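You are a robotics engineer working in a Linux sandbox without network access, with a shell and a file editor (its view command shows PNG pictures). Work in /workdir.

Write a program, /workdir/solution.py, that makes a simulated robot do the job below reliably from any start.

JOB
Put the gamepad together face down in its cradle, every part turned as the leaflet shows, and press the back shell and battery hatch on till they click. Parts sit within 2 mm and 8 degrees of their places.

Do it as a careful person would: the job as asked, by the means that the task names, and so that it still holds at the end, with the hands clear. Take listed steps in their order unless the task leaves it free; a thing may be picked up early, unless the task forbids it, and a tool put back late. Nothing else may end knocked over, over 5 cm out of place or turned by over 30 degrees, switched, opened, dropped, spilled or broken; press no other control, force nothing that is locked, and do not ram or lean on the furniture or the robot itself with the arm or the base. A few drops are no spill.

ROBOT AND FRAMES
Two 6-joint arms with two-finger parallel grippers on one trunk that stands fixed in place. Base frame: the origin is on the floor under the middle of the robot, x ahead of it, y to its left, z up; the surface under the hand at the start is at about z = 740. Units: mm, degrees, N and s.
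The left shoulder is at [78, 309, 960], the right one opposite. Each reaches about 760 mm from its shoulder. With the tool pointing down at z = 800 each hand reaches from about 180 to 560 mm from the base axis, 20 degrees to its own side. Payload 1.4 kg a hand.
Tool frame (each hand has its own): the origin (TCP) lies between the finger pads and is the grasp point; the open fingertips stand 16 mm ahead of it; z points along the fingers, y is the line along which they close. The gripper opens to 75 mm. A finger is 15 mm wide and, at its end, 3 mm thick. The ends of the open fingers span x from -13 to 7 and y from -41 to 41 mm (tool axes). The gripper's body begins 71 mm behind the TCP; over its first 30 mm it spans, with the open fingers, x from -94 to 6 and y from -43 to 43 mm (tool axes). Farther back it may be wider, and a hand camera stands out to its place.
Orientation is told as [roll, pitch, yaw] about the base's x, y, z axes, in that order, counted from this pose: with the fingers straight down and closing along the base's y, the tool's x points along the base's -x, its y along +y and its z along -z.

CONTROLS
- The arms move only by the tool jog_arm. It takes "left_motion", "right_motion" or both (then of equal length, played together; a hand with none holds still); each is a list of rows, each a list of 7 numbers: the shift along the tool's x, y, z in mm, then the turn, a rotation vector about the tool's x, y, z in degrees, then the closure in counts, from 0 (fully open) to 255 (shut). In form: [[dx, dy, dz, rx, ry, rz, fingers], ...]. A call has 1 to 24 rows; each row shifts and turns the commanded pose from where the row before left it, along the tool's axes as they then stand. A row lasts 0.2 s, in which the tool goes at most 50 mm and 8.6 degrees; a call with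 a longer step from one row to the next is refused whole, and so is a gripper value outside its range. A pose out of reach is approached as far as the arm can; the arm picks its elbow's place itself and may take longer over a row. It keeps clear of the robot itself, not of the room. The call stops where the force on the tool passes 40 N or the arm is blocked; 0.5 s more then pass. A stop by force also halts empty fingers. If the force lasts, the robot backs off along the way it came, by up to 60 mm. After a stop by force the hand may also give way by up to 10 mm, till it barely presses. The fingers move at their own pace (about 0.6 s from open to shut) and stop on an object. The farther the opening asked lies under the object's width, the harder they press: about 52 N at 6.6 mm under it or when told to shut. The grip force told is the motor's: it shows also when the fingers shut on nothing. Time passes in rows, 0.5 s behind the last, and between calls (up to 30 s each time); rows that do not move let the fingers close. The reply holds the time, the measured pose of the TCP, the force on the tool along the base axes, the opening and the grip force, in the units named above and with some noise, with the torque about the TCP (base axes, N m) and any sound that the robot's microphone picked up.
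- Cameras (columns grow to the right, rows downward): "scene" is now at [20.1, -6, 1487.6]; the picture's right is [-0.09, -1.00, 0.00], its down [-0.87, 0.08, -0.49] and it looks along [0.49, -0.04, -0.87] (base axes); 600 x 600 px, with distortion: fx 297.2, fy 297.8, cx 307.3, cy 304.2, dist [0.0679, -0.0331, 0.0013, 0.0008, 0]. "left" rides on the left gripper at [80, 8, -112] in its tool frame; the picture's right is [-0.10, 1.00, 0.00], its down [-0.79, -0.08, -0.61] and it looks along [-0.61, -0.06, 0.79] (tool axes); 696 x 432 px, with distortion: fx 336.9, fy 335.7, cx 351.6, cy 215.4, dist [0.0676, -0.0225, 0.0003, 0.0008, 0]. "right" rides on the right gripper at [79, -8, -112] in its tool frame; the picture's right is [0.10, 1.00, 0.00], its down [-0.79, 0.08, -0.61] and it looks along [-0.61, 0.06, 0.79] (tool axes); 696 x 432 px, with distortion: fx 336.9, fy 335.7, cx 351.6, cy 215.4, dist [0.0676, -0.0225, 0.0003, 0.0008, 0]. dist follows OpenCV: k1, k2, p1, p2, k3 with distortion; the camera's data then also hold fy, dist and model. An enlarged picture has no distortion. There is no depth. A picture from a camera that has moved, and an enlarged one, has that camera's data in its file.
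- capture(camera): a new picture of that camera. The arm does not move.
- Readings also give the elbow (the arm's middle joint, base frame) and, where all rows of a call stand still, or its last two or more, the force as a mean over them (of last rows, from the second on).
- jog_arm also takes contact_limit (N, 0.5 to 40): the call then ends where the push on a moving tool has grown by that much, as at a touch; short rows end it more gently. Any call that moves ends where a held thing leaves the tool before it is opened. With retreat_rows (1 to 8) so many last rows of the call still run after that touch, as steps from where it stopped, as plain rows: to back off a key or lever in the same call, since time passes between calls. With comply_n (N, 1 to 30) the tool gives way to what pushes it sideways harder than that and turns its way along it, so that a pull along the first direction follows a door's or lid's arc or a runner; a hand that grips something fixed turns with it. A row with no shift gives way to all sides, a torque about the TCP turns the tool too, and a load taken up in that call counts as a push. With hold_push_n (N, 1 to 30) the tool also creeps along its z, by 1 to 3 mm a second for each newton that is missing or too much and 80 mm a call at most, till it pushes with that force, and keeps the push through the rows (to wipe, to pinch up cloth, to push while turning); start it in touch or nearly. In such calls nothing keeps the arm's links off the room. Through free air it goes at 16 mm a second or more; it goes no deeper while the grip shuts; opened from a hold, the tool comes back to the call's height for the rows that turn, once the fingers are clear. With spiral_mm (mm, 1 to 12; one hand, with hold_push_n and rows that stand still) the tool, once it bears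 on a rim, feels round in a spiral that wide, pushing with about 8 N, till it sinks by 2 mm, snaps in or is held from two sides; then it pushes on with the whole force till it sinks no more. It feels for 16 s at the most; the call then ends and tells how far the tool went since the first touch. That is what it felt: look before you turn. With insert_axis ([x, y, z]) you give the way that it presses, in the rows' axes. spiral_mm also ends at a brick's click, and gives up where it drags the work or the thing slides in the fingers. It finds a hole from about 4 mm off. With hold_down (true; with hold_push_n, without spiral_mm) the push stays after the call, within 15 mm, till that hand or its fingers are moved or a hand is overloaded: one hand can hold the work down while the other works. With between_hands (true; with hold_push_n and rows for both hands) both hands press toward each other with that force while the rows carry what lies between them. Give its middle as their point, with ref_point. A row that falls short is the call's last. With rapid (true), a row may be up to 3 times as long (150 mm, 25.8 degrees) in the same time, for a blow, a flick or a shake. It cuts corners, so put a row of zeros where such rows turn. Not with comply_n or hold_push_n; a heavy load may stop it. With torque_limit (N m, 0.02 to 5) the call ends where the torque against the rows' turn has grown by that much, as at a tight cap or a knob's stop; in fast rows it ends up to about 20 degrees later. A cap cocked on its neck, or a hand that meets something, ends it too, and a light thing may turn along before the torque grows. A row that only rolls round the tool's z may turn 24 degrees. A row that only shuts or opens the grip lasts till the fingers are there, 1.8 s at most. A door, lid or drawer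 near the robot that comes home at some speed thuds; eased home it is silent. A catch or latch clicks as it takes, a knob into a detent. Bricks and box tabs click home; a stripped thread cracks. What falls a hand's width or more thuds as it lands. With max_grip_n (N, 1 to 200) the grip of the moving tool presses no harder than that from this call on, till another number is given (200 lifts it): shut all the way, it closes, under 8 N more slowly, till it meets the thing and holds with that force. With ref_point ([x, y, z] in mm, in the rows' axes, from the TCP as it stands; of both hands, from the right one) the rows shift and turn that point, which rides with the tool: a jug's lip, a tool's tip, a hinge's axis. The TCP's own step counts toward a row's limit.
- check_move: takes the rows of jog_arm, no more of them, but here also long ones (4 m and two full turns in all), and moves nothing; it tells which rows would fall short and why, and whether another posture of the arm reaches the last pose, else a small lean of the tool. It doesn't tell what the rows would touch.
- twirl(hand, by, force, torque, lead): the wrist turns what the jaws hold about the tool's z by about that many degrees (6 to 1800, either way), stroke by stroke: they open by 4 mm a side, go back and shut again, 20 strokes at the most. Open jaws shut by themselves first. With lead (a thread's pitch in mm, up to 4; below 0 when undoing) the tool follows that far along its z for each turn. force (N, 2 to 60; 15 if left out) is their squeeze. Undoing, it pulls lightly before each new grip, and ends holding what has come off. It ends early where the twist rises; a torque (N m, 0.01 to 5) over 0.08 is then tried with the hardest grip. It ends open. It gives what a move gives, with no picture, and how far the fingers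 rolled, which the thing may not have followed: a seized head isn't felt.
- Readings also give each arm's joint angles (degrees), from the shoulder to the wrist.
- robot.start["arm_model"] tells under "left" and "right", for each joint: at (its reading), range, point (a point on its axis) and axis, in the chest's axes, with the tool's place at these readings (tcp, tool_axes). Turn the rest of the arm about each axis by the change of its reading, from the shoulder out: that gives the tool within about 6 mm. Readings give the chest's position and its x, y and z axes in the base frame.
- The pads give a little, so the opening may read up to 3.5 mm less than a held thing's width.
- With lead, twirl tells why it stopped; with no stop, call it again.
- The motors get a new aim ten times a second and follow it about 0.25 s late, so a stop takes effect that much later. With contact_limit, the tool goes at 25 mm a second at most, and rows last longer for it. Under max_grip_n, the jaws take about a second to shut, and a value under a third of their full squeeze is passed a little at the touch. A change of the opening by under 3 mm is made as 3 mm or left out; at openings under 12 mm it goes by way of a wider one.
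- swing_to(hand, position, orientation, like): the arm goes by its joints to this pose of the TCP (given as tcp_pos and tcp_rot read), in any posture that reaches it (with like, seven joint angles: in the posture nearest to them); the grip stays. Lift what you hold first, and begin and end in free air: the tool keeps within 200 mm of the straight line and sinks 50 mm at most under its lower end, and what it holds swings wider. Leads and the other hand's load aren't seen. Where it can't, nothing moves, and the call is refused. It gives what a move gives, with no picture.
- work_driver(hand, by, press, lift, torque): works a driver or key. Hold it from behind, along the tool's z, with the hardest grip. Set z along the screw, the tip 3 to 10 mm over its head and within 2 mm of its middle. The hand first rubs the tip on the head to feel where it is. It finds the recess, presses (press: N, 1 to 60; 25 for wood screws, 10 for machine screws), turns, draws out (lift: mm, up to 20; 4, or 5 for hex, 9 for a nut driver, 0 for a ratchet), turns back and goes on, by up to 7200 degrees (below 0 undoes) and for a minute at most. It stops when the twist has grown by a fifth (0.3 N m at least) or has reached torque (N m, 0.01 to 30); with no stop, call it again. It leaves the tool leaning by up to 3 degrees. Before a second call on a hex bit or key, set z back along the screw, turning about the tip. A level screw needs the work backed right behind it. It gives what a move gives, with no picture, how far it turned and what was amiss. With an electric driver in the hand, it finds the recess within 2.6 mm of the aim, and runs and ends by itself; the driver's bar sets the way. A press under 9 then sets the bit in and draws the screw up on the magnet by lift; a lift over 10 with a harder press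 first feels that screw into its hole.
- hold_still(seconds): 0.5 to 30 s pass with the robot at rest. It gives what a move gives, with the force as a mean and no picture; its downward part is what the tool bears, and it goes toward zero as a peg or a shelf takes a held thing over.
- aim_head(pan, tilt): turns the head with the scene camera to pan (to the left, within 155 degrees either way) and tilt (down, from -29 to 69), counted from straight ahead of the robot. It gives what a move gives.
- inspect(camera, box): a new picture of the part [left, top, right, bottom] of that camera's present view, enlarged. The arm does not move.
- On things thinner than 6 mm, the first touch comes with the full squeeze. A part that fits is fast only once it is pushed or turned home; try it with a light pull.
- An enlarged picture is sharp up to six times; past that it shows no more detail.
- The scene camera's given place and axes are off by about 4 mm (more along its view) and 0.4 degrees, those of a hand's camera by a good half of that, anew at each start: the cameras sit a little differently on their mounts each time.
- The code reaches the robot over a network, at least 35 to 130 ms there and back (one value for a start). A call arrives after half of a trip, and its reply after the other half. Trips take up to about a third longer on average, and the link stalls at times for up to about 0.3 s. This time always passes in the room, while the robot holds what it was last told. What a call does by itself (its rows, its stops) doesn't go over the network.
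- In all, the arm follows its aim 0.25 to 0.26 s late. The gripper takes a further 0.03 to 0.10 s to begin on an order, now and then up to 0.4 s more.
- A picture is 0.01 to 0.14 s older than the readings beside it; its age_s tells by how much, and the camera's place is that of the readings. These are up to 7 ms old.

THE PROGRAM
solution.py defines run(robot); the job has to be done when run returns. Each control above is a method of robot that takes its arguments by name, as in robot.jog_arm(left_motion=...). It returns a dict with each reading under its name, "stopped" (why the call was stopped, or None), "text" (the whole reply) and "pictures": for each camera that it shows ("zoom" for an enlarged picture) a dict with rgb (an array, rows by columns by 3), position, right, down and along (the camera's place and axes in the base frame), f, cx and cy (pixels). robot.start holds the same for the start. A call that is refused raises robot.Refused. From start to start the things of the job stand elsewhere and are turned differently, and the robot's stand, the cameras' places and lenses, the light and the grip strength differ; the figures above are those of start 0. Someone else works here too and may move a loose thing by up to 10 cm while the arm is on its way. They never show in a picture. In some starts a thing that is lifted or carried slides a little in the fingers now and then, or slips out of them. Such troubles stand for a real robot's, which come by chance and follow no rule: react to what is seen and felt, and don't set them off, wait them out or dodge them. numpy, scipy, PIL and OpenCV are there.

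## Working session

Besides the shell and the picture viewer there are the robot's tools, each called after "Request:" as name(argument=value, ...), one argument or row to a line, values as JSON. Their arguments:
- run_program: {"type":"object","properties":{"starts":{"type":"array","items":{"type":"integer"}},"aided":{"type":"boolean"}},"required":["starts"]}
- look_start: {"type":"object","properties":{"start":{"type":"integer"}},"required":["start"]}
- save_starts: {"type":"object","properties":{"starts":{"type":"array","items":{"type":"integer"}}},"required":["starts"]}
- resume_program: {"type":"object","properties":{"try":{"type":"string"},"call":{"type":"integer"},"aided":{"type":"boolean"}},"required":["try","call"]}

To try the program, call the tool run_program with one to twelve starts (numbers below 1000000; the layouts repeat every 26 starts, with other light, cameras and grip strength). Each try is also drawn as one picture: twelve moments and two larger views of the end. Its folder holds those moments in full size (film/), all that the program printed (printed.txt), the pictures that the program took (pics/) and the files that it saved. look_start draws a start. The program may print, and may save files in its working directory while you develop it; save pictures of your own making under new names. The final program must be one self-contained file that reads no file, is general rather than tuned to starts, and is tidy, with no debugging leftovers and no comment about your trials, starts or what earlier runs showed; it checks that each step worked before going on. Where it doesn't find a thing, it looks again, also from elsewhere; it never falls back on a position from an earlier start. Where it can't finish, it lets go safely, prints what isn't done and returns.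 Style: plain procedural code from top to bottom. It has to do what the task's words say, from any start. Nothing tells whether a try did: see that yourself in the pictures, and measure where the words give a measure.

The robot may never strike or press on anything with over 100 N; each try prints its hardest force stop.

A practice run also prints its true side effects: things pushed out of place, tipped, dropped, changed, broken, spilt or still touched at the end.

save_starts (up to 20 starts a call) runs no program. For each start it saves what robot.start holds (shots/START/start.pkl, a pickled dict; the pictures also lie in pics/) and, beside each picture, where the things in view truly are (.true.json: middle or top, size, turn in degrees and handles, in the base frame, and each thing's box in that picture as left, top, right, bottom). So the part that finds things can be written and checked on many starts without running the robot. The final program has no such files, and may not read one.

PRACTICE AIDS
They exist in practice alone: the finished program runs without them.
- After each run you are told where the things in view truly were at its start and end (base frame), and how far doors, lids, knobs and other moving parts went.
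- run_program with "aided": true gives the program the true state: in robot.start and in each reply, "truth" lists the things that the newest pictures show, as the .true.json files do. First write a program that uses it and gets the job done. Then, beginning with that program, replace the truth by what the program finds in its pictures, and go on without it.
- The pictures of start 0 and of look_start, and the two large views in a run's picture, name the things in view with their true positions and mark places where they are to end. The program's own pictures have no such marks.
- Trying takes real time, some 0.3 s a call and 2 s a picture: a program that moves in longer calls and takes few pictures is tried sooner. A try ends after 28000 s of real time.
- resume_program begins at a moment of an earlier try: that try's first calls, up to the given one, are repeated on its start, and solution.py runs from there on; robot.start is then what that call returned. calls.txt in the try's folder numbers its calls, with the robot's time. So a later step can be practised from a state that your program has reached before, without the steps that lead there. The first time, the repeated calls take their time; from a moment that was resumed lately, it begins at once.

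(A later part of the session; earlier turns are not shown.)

```bash
cd /workdir; ls -la . src dev; wc -l src/*
```

```text
.:
total 124
drwxr-xr-x  8 agent agent  4096 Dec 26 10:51 .
drwxr-xr-x 22 root  root   4096 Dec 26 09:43 ..
drwxr-xr-x  2 agent agent  4096 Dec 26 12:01 dev
drwxr-xr-x  2 agent agent  4096 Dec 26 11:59 pics
drwxr-xr-x 43 agent agent  4096 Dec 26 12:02 runs
drwxr-xr-x 15 agent agent  4096 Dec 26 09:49 shots
-rw-r--r--  1 agent agent 89482 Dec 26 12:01 solution.py
drwxr-xr-x  2 agent agent  4096 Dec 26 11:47 src
drwxr-xr-x  3 agent agent  4096 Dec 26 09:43 start0

dev:
total 376
drwxr-xr-x 2 agent agent  4096 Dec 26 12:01 .
drwxr-xr-x 8 agent agent  4096 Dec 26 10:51 ..
-rw-r--r-- 1 agent agent   556 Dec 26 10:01 an1.py
-rw-r--r-- 1 agent agent   777 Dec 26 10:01 an2.py
-rw-r--r-- 1 agent agent   959 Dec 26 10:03 an3.py
-rw-r--r-- 1 agent agent  1159 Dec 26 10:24 an4.py
-rw-r--r-- 1 agent agent  1715 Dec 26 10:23 an5.py
-rw-r--r-- 1 agent agent  1428 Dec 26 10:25 an6.py
-rw-r--r-- 1 agent agent   569 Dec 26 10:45 an8.py
-rw-r--r-- 1 agent agent   271 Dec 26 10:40 an9.py
-rw-r--r-- 1 agent agent  1201 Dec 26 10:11 ba1.py
-rw-r--r-- 1 agent agent   699 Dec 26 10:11 ba2.py
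-rw-r--r-- 1 agent agent  2960 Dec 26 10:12 ba3.py
-rw-r--r-- 1 agent agent  1225 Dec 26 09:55 base0.py
-rw-r--r-- 1 agent agent  1383 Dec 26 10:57 bf.py
-rwxr-xr-x 1 agent agent   369 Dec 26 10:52 build.sh
-rw-r--r-- 1 agent agent  2749 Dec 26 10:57 bund.py
-rw-r--r-- 1 agent agent  2362 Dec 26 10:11 bundle.py
-rw-r--r-- 1 agent agent  3309 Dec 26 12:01 hook.py
-rw-r--r-- 1 agent agent  4651 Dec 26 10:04 k1.py
-rw-r--r-- 1 agent agent  1342 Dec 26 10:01 kin0.py
-rw-r--r-- 1 agent agent 84477 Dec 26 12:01 lib.py
-rw-r--r-- 1 agent agent  1122 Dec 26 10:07 mont.py
-rw-r--r-- 1 agent agent  2635 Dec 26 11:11 off.py
-rw-r--r-- 1 agent agent  4881 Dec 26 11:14 parts.py
-rw-r--r-- 1 agent agent 87386 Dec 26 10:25 poses7.pkl
-rw-r--r-- 1 agent agent   723 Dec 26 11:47 r1.py
-rw-r--r-- 1 agent agent  1639 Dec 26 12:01 r2.py
-rw-r--r-- 1 agent agent  1487 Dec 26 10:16 shellpar.pkl
-rw-r--r-- 1 agent agent   403 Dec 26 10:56 t.py
-rw-r--r-- 1 agent agent   841 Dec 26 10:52 t12.py
-rw-r--r-- 1 agent agent   583 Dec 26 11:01 t13.py
-rw-r--r-- 1 agent agent  1815 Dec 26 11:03 t14.py
-rw-r--r-- 1 agent agent   292 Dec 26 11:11 t15.py
-rw-r--r-- 1 agent agent  1550 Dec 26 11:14 t16.py
-rw-r--r-- 1 agent agent   575 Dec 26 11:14 t17.py
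-rw-r--r-- 1 agent agent   617 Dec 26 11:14 t18.py
-rw-r--r-- 1 agent agent  1585 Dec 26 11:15 t19.py
-rw-r--r-- 1 agent agent   275 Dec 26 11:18 t20.py
-rw-r--r-- 1 agent agent   220 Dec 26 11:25 t21.py
-rw-r--r-- 1 agent agent   465 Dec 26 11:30 t22.py
-rw-r--r-- 1 agent agent   765 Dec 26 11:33 t23.py
-rw-r--r-- 1 agent agent   749 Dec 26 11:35 t24.py
-rw-r--r-- 1 agent agent  2278 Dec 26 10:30 t8.py
-rw-r--r-- 1 agent agent  3379 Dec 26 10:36 t9.py
-rw-r--r-- 1 agent agent  1393 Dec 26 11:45 tp.py
-rw-r--r-- 1 agent agent  3740 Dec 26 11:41 ts.py
-rw-r--r-- 1 agent agent  1861 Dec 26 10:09 util.py
-rw-r--r-- 1 agent agent  1742 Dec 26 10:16 views6.pkl
-rw-r--r-- 1 agent agent  7299 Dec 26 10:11 vis.py

src:
total 116
drwxr-xr-x 2 agent agent  4096 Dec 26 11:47 .
drwxr-xr-x 8 agent agent  4096 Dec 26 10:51 ..
-rw-r--r-- 1 agent agent  1965 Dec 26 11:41 a_geometry.py
-rw-r--r-- 1 agent agent 10244 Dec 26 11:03 b_arm.py
-rw-r--r-- 1 agent agent  5877 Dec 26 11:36 c_shapes.py
-rw-r--r-- 1 agent agent  2082 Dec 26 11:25 d1_hand.py
-rw-r--r-- 1 agent agent  2406 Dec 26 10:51 d2_shell.py
-rw-r--r-- 1 agent agent  9290 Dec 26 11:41 e_parts.py
-rw-r--r-- 1 agent agent  9180 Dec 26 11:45 f_vision.py
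-rw-r--r-- 1 agent agent  6937 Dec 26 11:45 g_station.py
-rw-r--r-- 1 agent agent  5131 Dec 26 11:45 h_map.py
-rw-r--r-- 1 agent agent  9807 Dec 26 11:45 i_find.py
-rw-r--r-- 1 agent agent  6601 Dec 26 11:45 j_plan.py
-rw-r--r-- 1 agent agent  3053 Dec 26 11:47 k_move.py
-rw-r--r-- 1 agent agent 11881 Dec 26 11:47 l_handle.py
   71 src/a_geometry.py
  236 src/b_arm.py
  119 src/c_shapes.py
   40 src/d1_hand.py
   41 src/d2_shell.py
  160 src/e_parts.py
  171 src/f_vision.py
  137 src/g_station.py
   97 src/h_map.py
  181 src/i_find.py
  119 src/j_plan.py
   65 src/k_move.py
  246 src/l_handle.py
 1683 total
```

```bash
cd /workdir; cat src/a_geometry.py src/b_arm.py
```

```text
"""Assemble the gamepad in its cradle, in the leaflet's order.

Parts are found by fitting shape models to the edges in camera pictures. Each arm is first
calibrated on the front shell. Every part is then picked up, measured in the fingers against the
shell, lowered into its place and checked there. Units are mm and degrees; poses are 4x4 matrices.
"""
import functools
import itertools

import cv2
import numpy as np
from scipy.optimize import least_squares
from scipy.spatial import ConvexHull, cKDTree
from scipy.spatial.transform import Rotation


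# ---------------------------------------------------------------- geometry

def spin(axis, angle):
    """Rotation (or an array of them) about axis 0, 1 or 2."""
    c, s = np.cos(np.radians(angle)), np.sin(np.radians(angle))
    i, j = (axis + 1) % 3, (axis + 2) % 3
    R = np.zeros(np.shape(angle) + (3, 3))
    R[..., axis, axis], R[..., i, i], R[..., j, j], R[..., i, j], R[..., j, i] = 1, c, c, -s, s
    return R


def frame(R, p=(0, 0, 0)):
    T = np.zeros(np.shape(R)[:-2] + (4, 4))
    T[..., :3, :3], T[..., :3, 3], T[..., 3, 3] = R, p, 1
    return T


def at(x=0, y=0, z=0, yaw=0):
    return frame(spin(2, yaw), (x, y, z))


def inv(T):
    return np.linalg.inv(T)


def carry(T, points):
    return np.asarray(points, float) @ T[:3, :3].T + T[:3, 3]


def norm(v):
    return np.linalg.norm(v, axis=-1)


def rotation(vector):
    return Rotation.from_rotvec(vector, degrees=True).as_matrix()


def rotvec(R):
    return Rotation.from_matrix(R).as_rotvec(degrees=True)


def shifted(T, change):
    """T moved by change[:3] and turned about its own origin by change[3:], both in world axes."""
    return frame(rotation(change[3:]) @ T[:3, :3], T[:3, 3] + change[:3])


def offset(T, origin):
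    """The change that `shifted` needs to make T from origin."""
    return np.r_[T[:3, 3] - origin[:3, 3], rotvec(T[:3, :3] @ origin[:3, :3].T)]


def raised(T, height):
    return at(z=height) @ T


# ---------------------------------------------------------------- arms

SIDE = {'left': 1, 'right': -1}
DOWN = np.diag([-1., 1, -1])
LOWEST = np.array([-148, -88, 16, -88, 2, -118.])
HIGHEST = np.array([148, 118, 175, 88, 178, 118.])
UPPER_ARM, FOREARM, WRIST_DROP, WRIST_TO_TCP = 264, (245, 0, 60), (0, 0, -74), (-44, 0, -166.3)
ARMS = {}


class Failure(Exception):
    """A step that did not work."""


def chain(hand, q):
    """Tool pose at joint angles q, with a point on each joint's axis and that axis."""
    base = spin(2, q[0])
    first = np.array([60, 300. * SIDE[hand], 960])
    shoulder = first + base @ [20, 0, 0]
    elbow = shoulder + base @ spin(1, q[1]) @ [0, 0, UPPER_ARM]
    fourth = elbow + base @ spin(1, q[1] + q[2] - 90) @ FOREARM
    link = base @ spin(1, q[1] + q[2] + q[3] - 180)
    wrist = fourth + link @ WRIST_DROP
    R = link @ spin(0, 90 - q[4]) @ spin(2, -q[5])
    points = np.array([first, shoulder, elbow, fourth, wrist, wrist])
    axes = np.array([[0, 0, 1], base[:, 1], base[:, 1], base[:, 1], -link[:, 0], -R[:, 2]])
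    return frame(R @ DOWN, wrist + R @ WRIST_TO_TCP), points, axes


def forward(hand, q):
    return chain(hand, q)[0]


def inverse(hand, T):
    """Joint angles for a tool pose (or an array of them); NaN where the arm is too short."""
    R = T[..., :3, :3] @ DOWN
    wrist = T[..., :3, 3] - R @ WRIST_TO_TCP - [60, 300 * SIDE[hand], 960]
    pan = np.degrees(np.arctan2(wrist[..., 1], wrist[..., 0]))
    R = spin(2, -pan) @ R
    lean = np.degrees(np.arctan2(R[..., 0, 2], R[..., 2, 2]))
    R = spin(1, -lean) @ R
    roll = np.degrees(np.arctan2(-R[..., 1, 2], R[..., 2, 2]))
    twist = np.degrees(np.arctan2(R[..., 0, 1], R[..., 0, 0]))
    drop = spin(1, lean) @ WRIST_DROP
    out, up = norm(wrist[..., :2]) - 20 - drop[..., 0], wrist[..., 2] - drop[..., 2]
    fore = norm(FOREARM)
    cosine = (out ** 2 + up ** 2 - UPPER_ARM ** 2 - fore ** 2) / (2 * UPPER_ARM * fore)
    bend = np.arccos(np.where(abs(cosine) < 1, cosine, np.nan))
    shoulder = np.degrees(np.arctan2(out, up) - np.arctan2(fore * np.sin(bend), UPPER_ARM + fore * np.cos(bend)))
    elbow = np.degrees(bend + np.arctan2(FOREARM[2], FOREARM[0]))
    return np.stack([pan, shoulder, elbow, lean + 180 - shoulder - elbow, 90 - roll, twist], -1)


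def leeway(q):
    """Degrees left to the nearest joint limit; negative out of reach."""
    return np.nan_to_num(np.minimum(q - LOWEST, HIGHEST - q).min(-1), nan=-99)


def jacobian(hand, q, point):
    """Shift of a point that rides on the tool, and turn of the tool, per degree of each joint."""
    _, points, axes = chain(hand, q)
    return np.vstack([np.radians(np.cross(axes, point - points)).T, axes.T])


def load(hand, q):
    """Rough torque of the arm's own weight on each joint, N m."""
    T, points, axes = chain(hand, q)
    centres = np.vstack([points[0], (points[1:4] + points[2:5]) / 2, points[4], carry(T, [-40, 0, -100])])
    masses = np.triu(np.tile([0, 1.47, 0.98, 0.47, 0.4, 0.7], (6, 1)))
    moment = masses @ centres - masses.sum(1)[:, None] * points
    return (axes * np.cross(moment, [0, 0, -9.81e-3])).sum(1)


def tool(point, yaw, pitch):
    """Tool pose with the fingers down, turned by yaw and leaning forward by pitch."""
    return frame(spin(2, yaw) @ spin(1, -pitch) @ DOWN, point)


def read_pose(reply, hand):
    R = Rotation.from_euler('xyz', reply[hand + '_tcp_rot'], degrees=True).as_matrix()
    return frame(R @ DOWN, reply[hand + '_tcp_pos'])


def told_camera(picture):
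    u, _, vt = np.linalg.svd(np.c_[picture['right'], picture['down'], picture['along']])
    return frame(u @ vt, picture['position'])


# The motors' readings differ from the true pose. The correction holds: each joint's offset, its
# backlash and its give under load, a shift of the arm's base, and the error of the camera's mount.
OFFSET, BACKLASH, GIVE, BASE, MOUNT = slice(0, 6), slice(6, 12), slice(12, 18), slice(18, 21), slice(21, 27)
USUAL_CORRECTION = np.r_[np.zeros(6), 0.15, 0.02, 0.02, 0.02, 0.05, 0.05, np.zeros(15)]
CORRECTION_SPREAD = np.r_[np.full(6, 2.5), np.full(6, 0.05), 0.01, 0.03, 0.03, 0.3, 0.3, 0.1,
                          6, 6, 2, 2.5, 2.5, 2.5, 0.25, 0.25, 0.25]


def start_arms(robot):
    for hand in SIDE:
        T = read_pose(robot.start, hand)
        ARMS[hand] = dict(aim=T, q=inverse(hand, T), lash=np.zeros(6), trim=np.zeros((2, 6)), closure=0,
                          opening=robot.start[hand + '_grip_width'], correction=USUAL_CORRECTION.copy(),
                          mount=inv(T) @ told_camera(robot.start['pictures'][hand]), held=None)


def track(hand, T):
    """Take over a reading; 'lash' tells against which side of its backlash each joint lies."""
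    arm, q = ARMS[hand], inverse(hand, T)
    if not np.isnan(q).any():
        arm['lash'] = np.clip(arm['lash'] + (q - arm['q']) / 0.15, -1, 1)
        arm['q'] = q


def corrected(hand, q, lash, correction):
    true = q + correction[OFFSET] - correction[BACKLASH] * lash + correction[GIVE] * load(hand, q)
    return at(*correction[BASE]) @ forward(hand, true)


def tool_pose(hand):
    arm = ARMS[hand]
    return corrected(hand, arm['q'], arm['lash'], arm['correction'])


def mount(hand):
    return shifted(ARMS[hand]['mount'], ARMS[hand]['correction'][MOUNT])


def joints_for(hand, T):
    """Motor angles that bring the tool truly to T (or to an array of poses), but for the load."""
    correction = ARMS[hand]['correction']
    return inverse(hand, at(*-correction[BASE]) @ T) - correction[OFFSET]


def exact_joints(hand, T):
    arm, q = ARMS[hand], joints_for(hand, T)
    if leeway(q) < 0:
        raise Failure('a pose is out of reach')
    q = q - arm['correction'][GIVE] * load(hand, q)
    return q + arm['correction'][BACKLASH] * np.clip(arm['lash'] + (q - arm['q']) / 0.15, -1, 1)


def command(robot, hand, aims, **options):
    """Send joint commands as rows, rounded as the robot rounds them. Tells whether all of them ran."""
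    arm = ARMS[hand]
    for first in range(0, len(aims), 24):
        rows = []
        for q in aims[first:first + 24]:
            step = inv(arm['aim']) @ forward(hand, np.clip(q, LOWEST, HIGHEST))
            shift, turn = step[:3, 3].round(1), rotvec(step[:3, :3]).round(2)
            arm['aim'] = arm['aim'] @ frame(rotation(turn), shift)
            rows.append([*shift.tolist(), *turn.tolist(), arm['closure']])
        reply = arm['reply'] = robot.jog_arm(**{hand + '_motion': rows}, **options)
        track(hand, read_pose(reply, hand))
        arm['opening'] = reply[hand + '_grip_width']
        if reply['stopped'] or 'out of reach' in reply['text']:
            arm['aim'] = read_pose(reply, hand)
            return False
    return True


def in_rows(hand, aims):
    """Fill in commands so that no step is longer than a row may be."""
    rows, last = [], inverse(hand, ARMS[hand]['aim'])
    for q in aims:
        change = offset(forward(hand, q), forward(hand, last))
        count = int(max(norm(change[:3]) / 47, norm(change[3:]) / 8.1)) + 1
        rows += list(np.linspace(last, q, count + 1)[1:])
        last = q
    return rows


def friction(hand, q, way):
    """How far each joint's command must lead it when it moves that way (+1 or -1)."""
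    width = np.array([0.3, 0.42, 0.68, 0.45, 0.7, 0.6]) + [0, 0.09, 0, 0.3, 0, 0] * abs(load(hand, q))
    return way * width + np.where(way > 0, *ARMS[hand]['trim'])


def follow(robot, hand, path, learn=True):
    """Take the motors through a list of joint angles, leading each by its friction."""
    arm = ARMS[hand]
    aims, way, turned = [], np.zeros(6), arm['q'].copy()
    aim = inverse(hand, arm['aim'])
    for q in path:
        moved = (abs(q - turned) > 0.08) | (way * (q - turned) > 0)
        way, turned = np.where(moved, np.sign(q - turned), way), np.where(moved, q, turned)
        aim = np.where(moved, q + friction(hand, q, way), aim)
        aims.append(aim)
    before = arm['q']
    if not command(robot, hand, in_rows(hand, aims + [aim])):
        raise Failure('the arm was stopped')
    if learn:
        miss = np.clip(path[-1] - arm['q'], -0.5, 0.5) * (way * (arm['q'] - before) > 1)
        arm['trim'] += 0.2 * miss * [way > 0, way < 0]


def glide(robot, hand, goals, pace=15, learn=True):
    """Move the tool in straight lines through poses, `pace` mm a row."""
    path, T = [], tool_pose(hand)
    for goal in goals:
        change = offset(goal, T)
        count = int(max(norm(change[:3]) / pace, norm(change[3:]) / 5)) + 1
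        path += [exact_joints(hand, shifted(T, change * k / count)) for k in range(1, count + 1)]
        T = goal
    follow(robot, hand, path, learn)


def inch(robot, hand, point, change, weights):
    """Make a small move of a point on the tool with as few joints as will do, since each joint that
    starts to slip adds scatter. Tells whether any move was worth making."""
    arm = ARMS[hand]
    J, wish = jacobian(hand, arm['q'], point) * weights[:, None], change * weights
    scatter = (J ** 2).sum(0) * np.array([0.15, 0.08, 0.12, 0.09, 0.09, 0.1]) ** 2
    least, steps = wish @ wish, None
    for used in map(np.array, itertools.product((0, 1), repeat=6)):
        K = J * used
        dq = np.linalg.solve(K.T @ K + 0.01 * np.eye(6), K.T @ wish)
        cost = ((wish - K @ dq) ** 2).sum() + scatter @ used + 0.01 * dq @ dq
        if cost < least - 1e-6:
            least, steps = cost, dq
    if steps is None:
        return False
    way, aim = np.sign(steps), inverse(hand, arm['aim'])
    goal = arm['q'] + steps + arm['correction'][BACKLASH] * (way - arm['lash']) * abs(way)
    ahead = np.maximum(way * (goal + friction(hand, goal, way) - aim), 0.7 * abs(steps))
    count = int(norm(change[:3]) / 2) + 2
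    rest = ahead * np.minimum(abs(steps) / np.maximum(ahead, 1e-6), 1)
    aims = [aim + way * (ahead - rest * (1 - k / count)) for k in range(1, count + 1)]
    if not command(robot, hand, in_rows(hand, aims + aims[-1:])):
        raise Failure('the arm was stopped')
    return True


def set_fingers(robot, hand, opening, rows=1, **options):
    ARMS[hand]['closure'] = int(np.clip(round(255 * (1 - opening / 75)), 0, 255))
    command(robot, hand, [inverse(hand, ARMS[hand]['aim'])] * rows, **options)
```

```bash
cd /workdir; cat src/c_shapes.py src/d1_hand.py src/d2_shell.py src/e_parts.py
```

```text
# ---------------------------------------------------------------- shape models

def level(outline, z):
    return np.c_[outline, np.full(len(outline), float(z))]


def circle(x, y, radius, count=32):
    angles = np.arange(count) * 2 * np.pi / count
    return np.c_[x + radius * np.cos(angles), y + radius * np.sin(angles)]


def rectangle(x, y, length, width, radius=0):
    arc = np.linspace(0, np.pi / 2, 5 if radius else 1)
    corners = [np.c_[x + i * (length / 2 - radius) + radius * np.cos(arc + k * np.pi / 2),
                     y + j * (width / 2 - radius) + radius * np.sin(arc + k * np.pi / 2)]
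               for k, (i, j) in enumerate(((1, 1), (-1, 1), (-1, -1), (1, -1)))]
    return np.vstack(corners)


def cross(x, y, reach, half):
    arm = np.array([(half, -half), (reach, -half), (reach, half)])
    return np.vstack([arm @ spin(2, 90 * k)[:2, :2].T for k in range(4)]) + [x, y]


def inset(outline, distance):
    along = np.roll(outline, -1, 0) - outline
    normal = along[:, ::-1] * [-1, 1] / norm(along)[:, None]
    mitre = normal + np.roll(normal, 1, 0)
    return outline + distance * mitre / (mitre * normal).sum(1)[:, None]


def solid(points, colour=None, drawn=True):
    """A convex piece. An edge is: its ends, its two faces' normals, whether it is a crease (0.5 for
    a bevel, which looks like one from afar), and how deep it lies in a hole."""
    points = np.asarray(points, float)
    hull, edges = ConvexHull(points), []
    for i, (corners, neighbours) in enumerate(zip(hull.simplices, hull.neighbors)):
        for k, j in enumerate(neighbours):
            a, b = hull.equations[i, :3], hull.equations[j, :3]
            if drawn and i < j and a @ b < 0.99999:
                ends = points[[corners[k - 1], corners[k - 2]]]
                near = hull.equations[(hull.equations[:, :3] @ ends.T + hull.equations[:, 3:]).min(1) > -0.65, :3]
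                across = near[abs(near @ (ends[1] - ends[0])) < 0.05 * norm(ends[1] - ends[0])]
                edges.append(np.r_[ends.ravel(), a, b, max(a @ b < 0.6, 0.5 * ((across @ across.T).min() < 0.3)), 0])
    unique = np.unique(hull.equations.round(3), axis=0, return_index=True)[1]
    return dict(points=points[hull.vertices], planes=hull.equations[unique], edges=np.reshape(edges, (-1, 14)),
                faces=points[hull.simplices], normals=hull.equations[:, :3], colour=colour)


def prism(outline, bottom, top, colour=None, drawn=True):
    return solid(np.vstack([level(outline, bottom), level(outline, top)]), colour, drawn)


def lathe(x, y, profile, count=32):
    return np.vstack([level(circle(x, y, radius, count), z) for radius, z in profile])


def block(centre, size, radius=0):
    """The corners of a box, with its edges rounded by radius."""
    steps = np.radians([0, 30, 60, 90] if radius > 1 else [0, 45, 90] if radius else [0])
    arc = [(np.cos(a) * np.cos(b), np.sin(a) * np.cos(b), np.sin(b)) for a in steps for b in steps]
    signs = np.array(list(itertools.product((1, -1), repeat=3)))
    return ((np.array(size) / 2 - radius + radius * np.array(arc)) * signs[:, None]).reshape(-1, 3) + centre


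def loft(rings):
    """The edges of a body that is given by its outlines from the bottom to the top."""
    rings = np.array(rings)
    ahead = np.roll(rings, -1, 1)
    normals = np.cross(ahead[:-1] - rings[:-1], rings[1:] - rings[:-1])
    up = np.tile([0., 0, 1], (1, rings.shape[1], 1))
    normals = np.vstack([-up, normals / norm(normals)[..., None], up])
    level_edges = np.dstack([rings, ahead, normals[:-1], normals[1:]])
    rising_edges = np.dstack([rings[:-1], rings[1:], normals[1:-1], np.roll(normals[1:-1], 1, 1)])
    edges = np.vstack([level_edges, rising_edges]).reshape(-1, 12)
    return np.c_[edges, (edges[:, 6:9] * edges[:, 9:]).sum(1) < 0.6, np.zeros(len(edges))]


def line(points, normal=(0, 0, 1), closed=True, sunk=0):
    """Edges drawn on a face."""
    edges = np.c_[points, np.roll(points, -1, 0), np.tile(np.r_[normal, normal, 1, sunk], (len(points), 1))]
    return edges if closed else edges[:-1]


def ring(x, y, radius, z, up=1):
    return line(level(circle(x, y, radius, 16), z), (0, 0, up))


def surface(piece, spacing):
    """Points spread over a convex piece, with their normals."""
    points, normals = [], []
    for (a, b, c), normal in zip(piece['faces'], piece['normals']):
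        count = int(1.5 * max(norm(a - b), norm(b - c), norm(c - a)) / spacing) + 1
        i, j = np.triu_indices(count + 1)
        points.append(a + np.outer(i, b - a) / count + np.outer(j - i, c - a) / count)
        normals.append(np.tile(normal, (len(i), 1)))
    points, normals = np.vstack([piece['points']] + points), np.vstack([0 * piece['points']] + normals)
    kept = np.unique(np.c_[points / spacing, 0.7 * normals[:, 2]].round(), axis=0, return_index=True)[1]
    return points[kept], normals[kept]


def shape(solids, lines=(), holes=()):
    points = np.vstack([s['points'] for s in solids])
    return dict(solids=solids, points=points, edges=np.vstack([s['edges'] for s in solids] + list(lines)),
                holes=[np.float32(hole) for hole in holes], planes=np.vstack([s['planes'] for s in solids]),
                first=np.cumsum([0] + [len(s['planes']) for s in solids[:-1]]), radius=norm(points).max())


def hidden(model, points, eye, shrink=0.12):
    """Which points the model hides from the eye."""
    planes = np.float32(model['planes'])
    a = np.float32(points) @ planes[:, :3].T + planes[:, 3] + np.float32(shrink)
    b = planes[:, :3] @ np.float32(eye) + planes[:, 3] + np.float32(shrink)
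    crossing = a / (a - b + np.float32(1e-9))
    enters = np.maximum.reduceat(np.where(a > 0, np.where(b > 0, 2, crossing), 0), model['first'], axis=1)
    leaves = np.minimum.reduceat(np.where((a <= 0) & (b > 0), crossing, 1), model['first'], axis=1)
    return (enters < leaves).any(1)


def finger(side):
    """A finger's pieces in the tool's frame, with its inner face at y = 0."""
    tip = [(7, 0, 15.55), (7, 2.17, 16), (7, 2.98, 14.94), (-4.1, 0, 15.55), (-4.1, 2.17, 16), (-5.1, 2.98, 14.94)]
    knee = [(7, 0, -11.9), (7, 7.71, -11.9), (-28.35, 0, -11.9), (-28.35, 4, -11.9)]
    root = [(7, 0, -45.3), (7, 21.5, -45.3), (-70, 0, -45.3), (-70, 6, -45.3)]
    heel = [(7, 0, -66), (7, 30, -66), (-94, 0, -66), (-94, 8, -66)]
    return [np.array(piece) * [1, side, 1] for piece in (tip + knee, knee + root, root + heel)]


@functools.lru_cache(maxsize=500)
def gripper(opening):
    fingers = [solid(piece + [0, side * opening / 2, 0]) for side in (1, -1) for piece in finger(side)]
    model = shape(fingers + [prism(rectangle(-44, 0, 102, 90), -130, -64)])
    heights = model['edges'][:, [2, 5]]
    upright = (np.ptp(heights, axis=1) > 0.1) & (heights.min(1) > -46)
    model['edges'] = model['edges'][upright | (heights.min(1) > 14)]
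    model['edges'][:, 12] = 0
    return model


def hand_points():
    """Points on the hand for clearance checks: close together on the fingertips, farther apart on the
    rest. The fourth column tells which way a point goes as the fingers open."""
    tips, rest = [], []
    for side in (1, -1):
        pieces = [solid(piece) for piece in finger(side)]
        fine, coarse = surface(pieces[0], 2.2)[0], np.vstack([surface(piece, 11)[0] for piece in pieces])
        tips.append(np.insert(fine[fine[:, 2] > -6], 3, side, axis=1))
        rest.append(np.insert(coarse[coarse[:, 2] < -10], 3, side, axis=1))
    camera = carry(frame(spin(1, -37.6), (87, 0, -121)), block((0, 0, 0), (24, 40, 24)))
    for piece, spacing in ((block((-44, 0, -80), (102, 90, 30)), 25), (block((-44, 0, -150), (60, 60, 110)), 40),
                           (block((40, 0, -120), (80, 24, 10)), 16), (camera, 14)):
        rest.append(np.insert(surface(solid(piece), spacing)[0], 3, 0, axis=1))
    return np.float32(np.vstack(tips)), np.float32(np.vstack(rest))


TIP_POINTS, BODY_POINTS = hand_points()
PINCH = np.array([2, 0, 12.5])


# The front shell's frame: x toward the shoulder buttons, y to the left, z up from its inner face.
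HALF_OUTLINE = np.array([
    (32.1, 26), (32, 45), (31.9, 56), (29.8, 64), (27.4, 67.9), (23.4, 72.6), (18.4, 75.5), (10.7, 78.1), (2, 79.8),
    (-12, 81.3), (-24, 82.4), (-33, 82.9), (-42, 82.7), (-54, 81.5), (-60.6, 79.5), (-67.1, 75.3), (-69.8, 71.3),
    (-71.4, 64.5), (-71.1, 60), (-68.3, 53.4), (-64.5, 49.5), (-57, 45.5), (-50, 42.2), (-41, 38.2), (-37, 35),
    (-34.1, 29.9), (-33.1, 22.5)])
OUTLINE = np.vstack([HALF_OUTLINE, HALF_OUTLINE[::-1] * [1, -1]])
BUTTON_HOLES = [(13, 46), (0, 59), (0, 33), (-13, 46)]
PINS = [(15, 61, 1.6, 12), (-15, 31, 1.6, 12), (10, 16, 1.6, 12), (27.5, 41, 1.6, 10), (-24.5, 30, 2, 18.4)]


def front_shell(walls=True):
    holes = [circle(x, y, 5.45) for x, y in BUTTON_HOLES + [(9, 0)]]
    holes += [rectangle(-6, 11, 5.5, 12.55), rectangle(-6, -11, 5.5, 12.55), cross(0, -46, 13.26, 4.58)]
    lines = [line(level(hole, 0)) for hole in holes] + [line(level(hole, -3), sunk=3) for hole in holes]
    lines += [line(level(circle(x, y, radius), 0)) for x, y in BUTTON_HOLES for radius in (6.77, 7.54)]
    solids, lip, inner = [], inset(OUTLINE, 2.43), inset(OUTLINE, 3.95)
    for i in range(len(OUTLINE)):
        k = [i, (i + 1) % len(OUTLINE)]
        if OUTLINE[k, 0].min() > 31 and OUTLINE[k, 1].prod() > 0:
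            continue
        solids += [prism(np.vstack([OUTLINE[k], inner[k]]), -3, 9, drawn=False),
                   prism(np.vstack([lip[k], inner[k]]), 8, 11.45, drawn=False)]
        if walls:
            rims = ((OUTLINE, 9), (lip, 9), (lip, 11.45), (inner, 11.45), (inner, 0))
            lines += [line(level(rim[k], z), closed=False) for rim, z in rims]
    for side in (1, -1):
        for x, y, radius, height in PINS:
            profile = [(radius, -0.5), (radius, height - 2), (0.6, height)]
            solids.append(solid(lathe(x, side * y, profile, 12), drawn=walls))
        a, b = rectangle(-43, side * 63, 18.7, 18.7), rectangle(-43, side * 63, 21.4, 21.4)
        solids += [prism(np.vstack([a[[i, i - 1]], b[[i, i - 1]]]), -0.5, 3.5, drawn=False) for i in range(4)]
        lines += [line(level(rim, 0)) for rim in (a, b)]
    model = shape(solids, lines, holes)
    model['edges'] = model['edges'][model['edges'][:, [2, 5]].max(1) != -0.5]
    return model


SHELL, SHELL_HOLES = front_shell(), front_shell(walls=False)


# ---------------------------------------------------------------- the parts

# Each part's frame has the front shell's axes when the part is in its place.
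COLOURS = dict(mat=(70, 110, 95), yellow=(200, 173, 38), green=(52, 110, 55), red=(156, 50, 45), purple=(90, 62, 123),
               white=(195, 197, 180), grey=(118, 123, 121), black=(52, 55, 53), pink=(180, 134, 144),
               blue=(130, 168, 190), slate=(52, 55, 57), board=(30, 73, 48), navy=(36, 46, 70), gold=(110, 88, 30),
               ochre=(160, 133, 32), label=(86, 88, 84))
BAY, BACK_TOP = -2.5, 14.8


def button(colour):
    return shape([solid(lathe(0, 0, [(3.47, -7.05), (5.2, -5), (5.2, 1)]), colour),
                  solid(lathe(0, 0, [(6.6, 0), (6.6, 6.45), (6.05, 7)]), colour)])


def menu_button():
    return shape([solid(block((0, 0, -1.55), (4.9, 11.9, 9.1), 1.28), 'grey'),
                  solid(block((0, 0, 3.4), (8.95, 14.97, 6.8), 0.7), 'grey')])


def direction_pad():
    arms = [solid(block((0, 0, -2), size, 1.29), 'black') for size in ((25.8, 8.65, 10), (8.65, 25.8, 10))]
    return shape(arms + [solid(lathe(0, 0, [(15.47, 0), (15.47, 6.4), (14.85, 7)]), 'black')])


def shoulder_button():
    return shape([prism(rectangle(-2, 0, 8.04, 26, 0.87), -6.48, 6.48, 'black'),
                  solid(block((3.9, 0, 0), (3.8, 25.7, 12.7), 1.6), 'black')],
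                 [ring(-3, 0, 2.04, 6.48), ring(-3, 0, 2.04, -6.48, -1)])


def contact_pad(outline, colour, holes, dots, radius):
    return shape([prism(outline, -2.5, 2.5, colour)], [ring(x, y, radius, 2.5) for x, y in dots] +
                 [ring(x, y, 2.11, 2.5 * up, up) for x, y in holes for up in (1, -1)])


def motor():
    weight, disc = block((-13, 0, 2), (6.07, 12.4, 6.07), 3.03), lathe(0, 0, [(5.55, 8), (5.55, 9.66)], 16)
    return shape([solid(block((0, 0, 0), (18.04, 18.04, 15.95), 2.93), 'black'), solid(weight, 'gold'),
                  solid(disc @ spin(1, 90).T), prism(rectangle(0, 0, 12.04, 12.04), 7, 8, 'label')])


def circuit_board():
    board = prism(rectangle(0, 0, 50, 128, 3.3), -1.6, 0, 'board')
    board['edges'] = board['edges'][board['edges'][:, [2, 5]].min(1) == 0]
    tops = ((-21.95, 0, 6, 23.8, 3.7, 'white'), (20.85, 0, 7, 17.7, 3.2, None), (0, 0, 13.9, 13.9, 1.55, 'black'),
            (3, -35, 13.95, 18, 1.9, None))
    return shape([board] + [prism(rectangle(*top[:4]), -0.5, *top[4:]) for top in tops],
                 [ring(-20.5, y, 2.38, 0) for y in (30, -30)])


def back_shell():
    rings = [level(inset(OUTLINE, step), z) for step, z in ((0.3, 0), (0.3, 10.8), (1.7, 12.5), (5, BACK_TOP))]
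    x, y = OUTLINE.T
    solids = [solid(np.vstack([r[some] for r in rings]), 'slate', drawn=False)
              for some in (x > -33.5, (y > 37) & (x < 5), (y < -37) & (x < 5))]
    outer, inner = rectangle(BAY, 0, 35.2, 52.6), rectangle(BAY, 0, 32.2, 50.4)
    solids += [prism(np.vstack([outer[[i, i - 1]], inner[[i, i - 1]]]), 14, 20.5, drawn=False) for i in range(4)]
    solids += [prism(rectangle(BAY, 0, 2.6, 51), 14, 21)]
    lines = [loft(rings), loft([level(outer, BACK_TOP), level(outer, 20.5)])]
    for side in (1, -1):
        lines += [line(level(cross(BAY + side * 8.74, -side * 18.1, 3.64, 1), 15)),
                  line(level(rectangle(BAY + side * 8.74, side * 18.1, 2, 7.28), 15))]
    return shape(solids, lines)


def cell():
    profiles = (([(6.3, -24.46), (7.08, -23.7), (7.08, 9.44)], 'navy'), ([(2.7, 23), (2.7, 25.25)], None),
                ([(7.08, 9.44), (7.08, 23.7), (6.3, 24.46)], 'ochre'))
    return shape([solid(lathe(0, 0, profile) @ spin(0, -90).T, colour) for profile, colour in profiles])


def hatch():
    return shape([prism(rectangle(0, 0, 39.7, 58, 0.6), -8.3, 8.3, 'slate')],
                 [line(level(rectangle(0, y, 20, 1.3), 8.3)) for y in (-6, -2, 2, 6)])


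def turns(axis, count):
    return spin(axis, np.arange(count) * 360 / count)


def grip(centre, axes, width, slack=2.5, cost=0):
    """Ways to pinch a part: where, along which axis, how wide it is there, how much higher the pinch
    may lie, and how unwelcome it is."""
    return [np.r_[centre, axis, width, slack, cost] for axis in axes]


def kind(model, colour, grips, symmetries, rests, entry, drop, lever, force=12):
    """entry: height over its place at which the part meets its guides; drop: from how high it may be
    let go; lever: distance of the guides from its middle; rests: the axes on which it can stand."""
    grips = np.array(grips)
    closing = grips[:, 3:6]
    across = np.cross(closing, [0.36, 0.48, 0.8])
    across = np.where(abs(closing[:, 2:]) < 0.5, np.cross(closing, [0, 0, 1]), across)
    across /= norm(across)[:, None]
    R = np.stack([across, closing, np.cross(across, closing)], -1)[:, None] @ turns(1, 72)
    standing = dict(zip(('+z', '-z', '+y', '-y', '+x', '-x'), [*spin(0, [0, 180, 90, -90]), *spin(1, [-90, 90])]))
    lies = {}
    for lie in np.vstack([turns(2, 24) @ standing[up] for up in rests.split()]):
        lies.setdefault(min(tuple(same.round(2).ravel()) for same in lie @ symmetries), lie)
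    spacing = max(2, model['radius'] / 9)
    skin = [(*surface(piece, spacing), piece['colour']) for piece in model['solids']]
    grasps = frame(R, grips[:, None, :3] - R @ PINCH).reshape(-1, 4, 4)
    weights = np.array([10, 10, 10, 1])
    tree = cKDTree((grasps * weights).reshape(-1, 16))
    twins = np.array([tree.query((S @ grasps * weights).reshape(-1, 16))[1] for S in frame(symmetries)])
    width, slack, cost = np.repeat(grips[:, 6:], 72, axis=0).T
    return dict(model=model, colour=colour, grasps=grasps, twins=twins, width=width, slack=slack, cost=cost,
                symmetries=frame(symmetries), lies=np.array(list(lies.values())), entry=entry, drop=drop, lever=lever,
                force=force, skin=np.vstack([s[0] for s in skin]), normals=np.vstack([s[1] for s in skin]),
                tints=np.vstack([np.tile(COLOURS.get(s[2], (0, 0, 0)), (len(s[0]), 1)) for s in skin]))


def catalogue():
    x, y, z = ([axis, -axis] for axis in np.eye(3))
    round_, one, all_ways = turns(2, 24)[:, 0], turns(2, 1), '+z -z +y -y +x -x'
    corners, dots = list(itertools.product((15, -15), repeat=2)), [(13, 0), (-13, 0), (0, 13), (0, -13)]
    large = contact_pad(rectangle(0, 0, 40, 40, 7), 'pink', corners, dots, 3.2)
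    small = contact_pad(rectangle(0, 0, 29, 42, 4), 'blue', [(8.5, 16), (8.5, -16)],
                        [(7.5, 0), (-7.5, 11), (-7.5, -11)], 2.8)
    board_grips = sum((grip((0, k, 0.3), x, 50, 1, abs(k) / 20) for k in (0, 20, -20)), [])
    kinds = {
        'back shell': kind(back_shell(), 'slate', grip((BAY, 0, 19), x, 35.2, 2) + grip((BAY, 0, 19), y, 52.6, 2),
                           one, '+z', 3, 0, 70, 30),
        'circuit board': kind(circuit_board(), 'board', board_grips + grip((-22, 0, 3), y, 23.8, 2, 1.5),
                              one, '+z', 6.5, 2, 35, 20),
        'hatch': kind(hatch(), 'slate', grip((0, 0, 3), x, 39.7, 3) + grip((0, 0, 3), y, 58, 3),
                      turns(2, 2), '+z', 7, 0, 30, 20),
        'large pad': kind(large, 'pink', grip((0, 0, 0), x + y, 40, 2), turns(2, 4), '+z -z', 5, 1.5, 21, 8),
        'small pad': kind(small, 'blue', grip((0, 0, 0), x, 29, 2) + grip((0, 0, 0), y, 42, 2),
                          one, '+z -z', 5, 1.5, 18, 8),
        'cell': kind(cell(), 'navy', grip((0, 0, 0), turns(1, 24)[:, 0], 14.2, 1.5) + grip((0, 0.4, 0), y, 49.7, 3, 0.5),
                     turns(1, 24), '+z +y', 7, 4, 20),
        'direction pad': kind(direction_pad(), 'black', grip((0, 0, 3.5), round_, 31), turns(2, 4), '+z -z', 7.1, 3, 13),
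        'shoulder button': kind(shoulder_button(), 'black', grip((0, 0, 0), x, 11.8, 5) + grip((-1, 0, 0), y, 26, 5),
                                turns(0, 2), all_ways, 10, 4, 10),
        'motor': kind(motor(), 'black', grip((0, 0, 1), y, 18, 4) + grip((0, 0, 0), z, 16, 4) +
                      grip((-3.2, 0, 2), x, 25.7, 2, 3), one, '+z -z +y -y -x', 3.5, 1.5, 9),
        'menu button': kind(menu_button(), 'grey', grip((0, 0, 3.4), x, 9) + grip((0, 0, 3.4), y, 15),
                            turns(2, 2), all_ways, 6.1, 2.5, 6)}
    for colour in ('yellow', 'green', 'red', 'purple', 'white'):
        kinds[colour + ' button'] = kind(button(colour), colour, grip((0, 0, 3.5), round_, 13.2), turns(2, 24),
                                         '+z -z +y', 7, 3, 0)
    return kinds


KINDS = catalogue()

# The leaflet's steps: each part and its place. The cells and the hatch go on the back shell.
STEPS = [('yellow button', at(13, 46)), ('green button', at(0, 59)), ('red button', at(0, 33)),
         ('purple button', at(-13, 46)), ('menu button', at(-6, 11)), ('menu button', at(-6, -11)),
         ('white button', at(9, 0)), ('direction pad', at(0, -46)),
         ('shoulder button', at(30.5, 41, 6.5)), ('shoulder button', at(30.5, -41, 6.5)),
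         ('large pad', at(0, 46, 9.5)), ('large pad', at(0, -46, 9.5)), ('small pad', at(1.5, 0, 9.5)),
         ('motor', at(-43, 63, 8)), ('motor', at(-43, -63, 8)), ('circuit board', at(-4, 0, 13.6)),
         ('back shell', at(0, 0, 9)),
         ('cell', at(BAY + 8.6, 0.4, BACK_TOP + 7.1, 180)), ('cell', at(BAY - 8.6, -0.4, BACK_TOP + 7.1)),
         ('hatch', at(BAY, 0, BACK_TOP + 8.3))]
```

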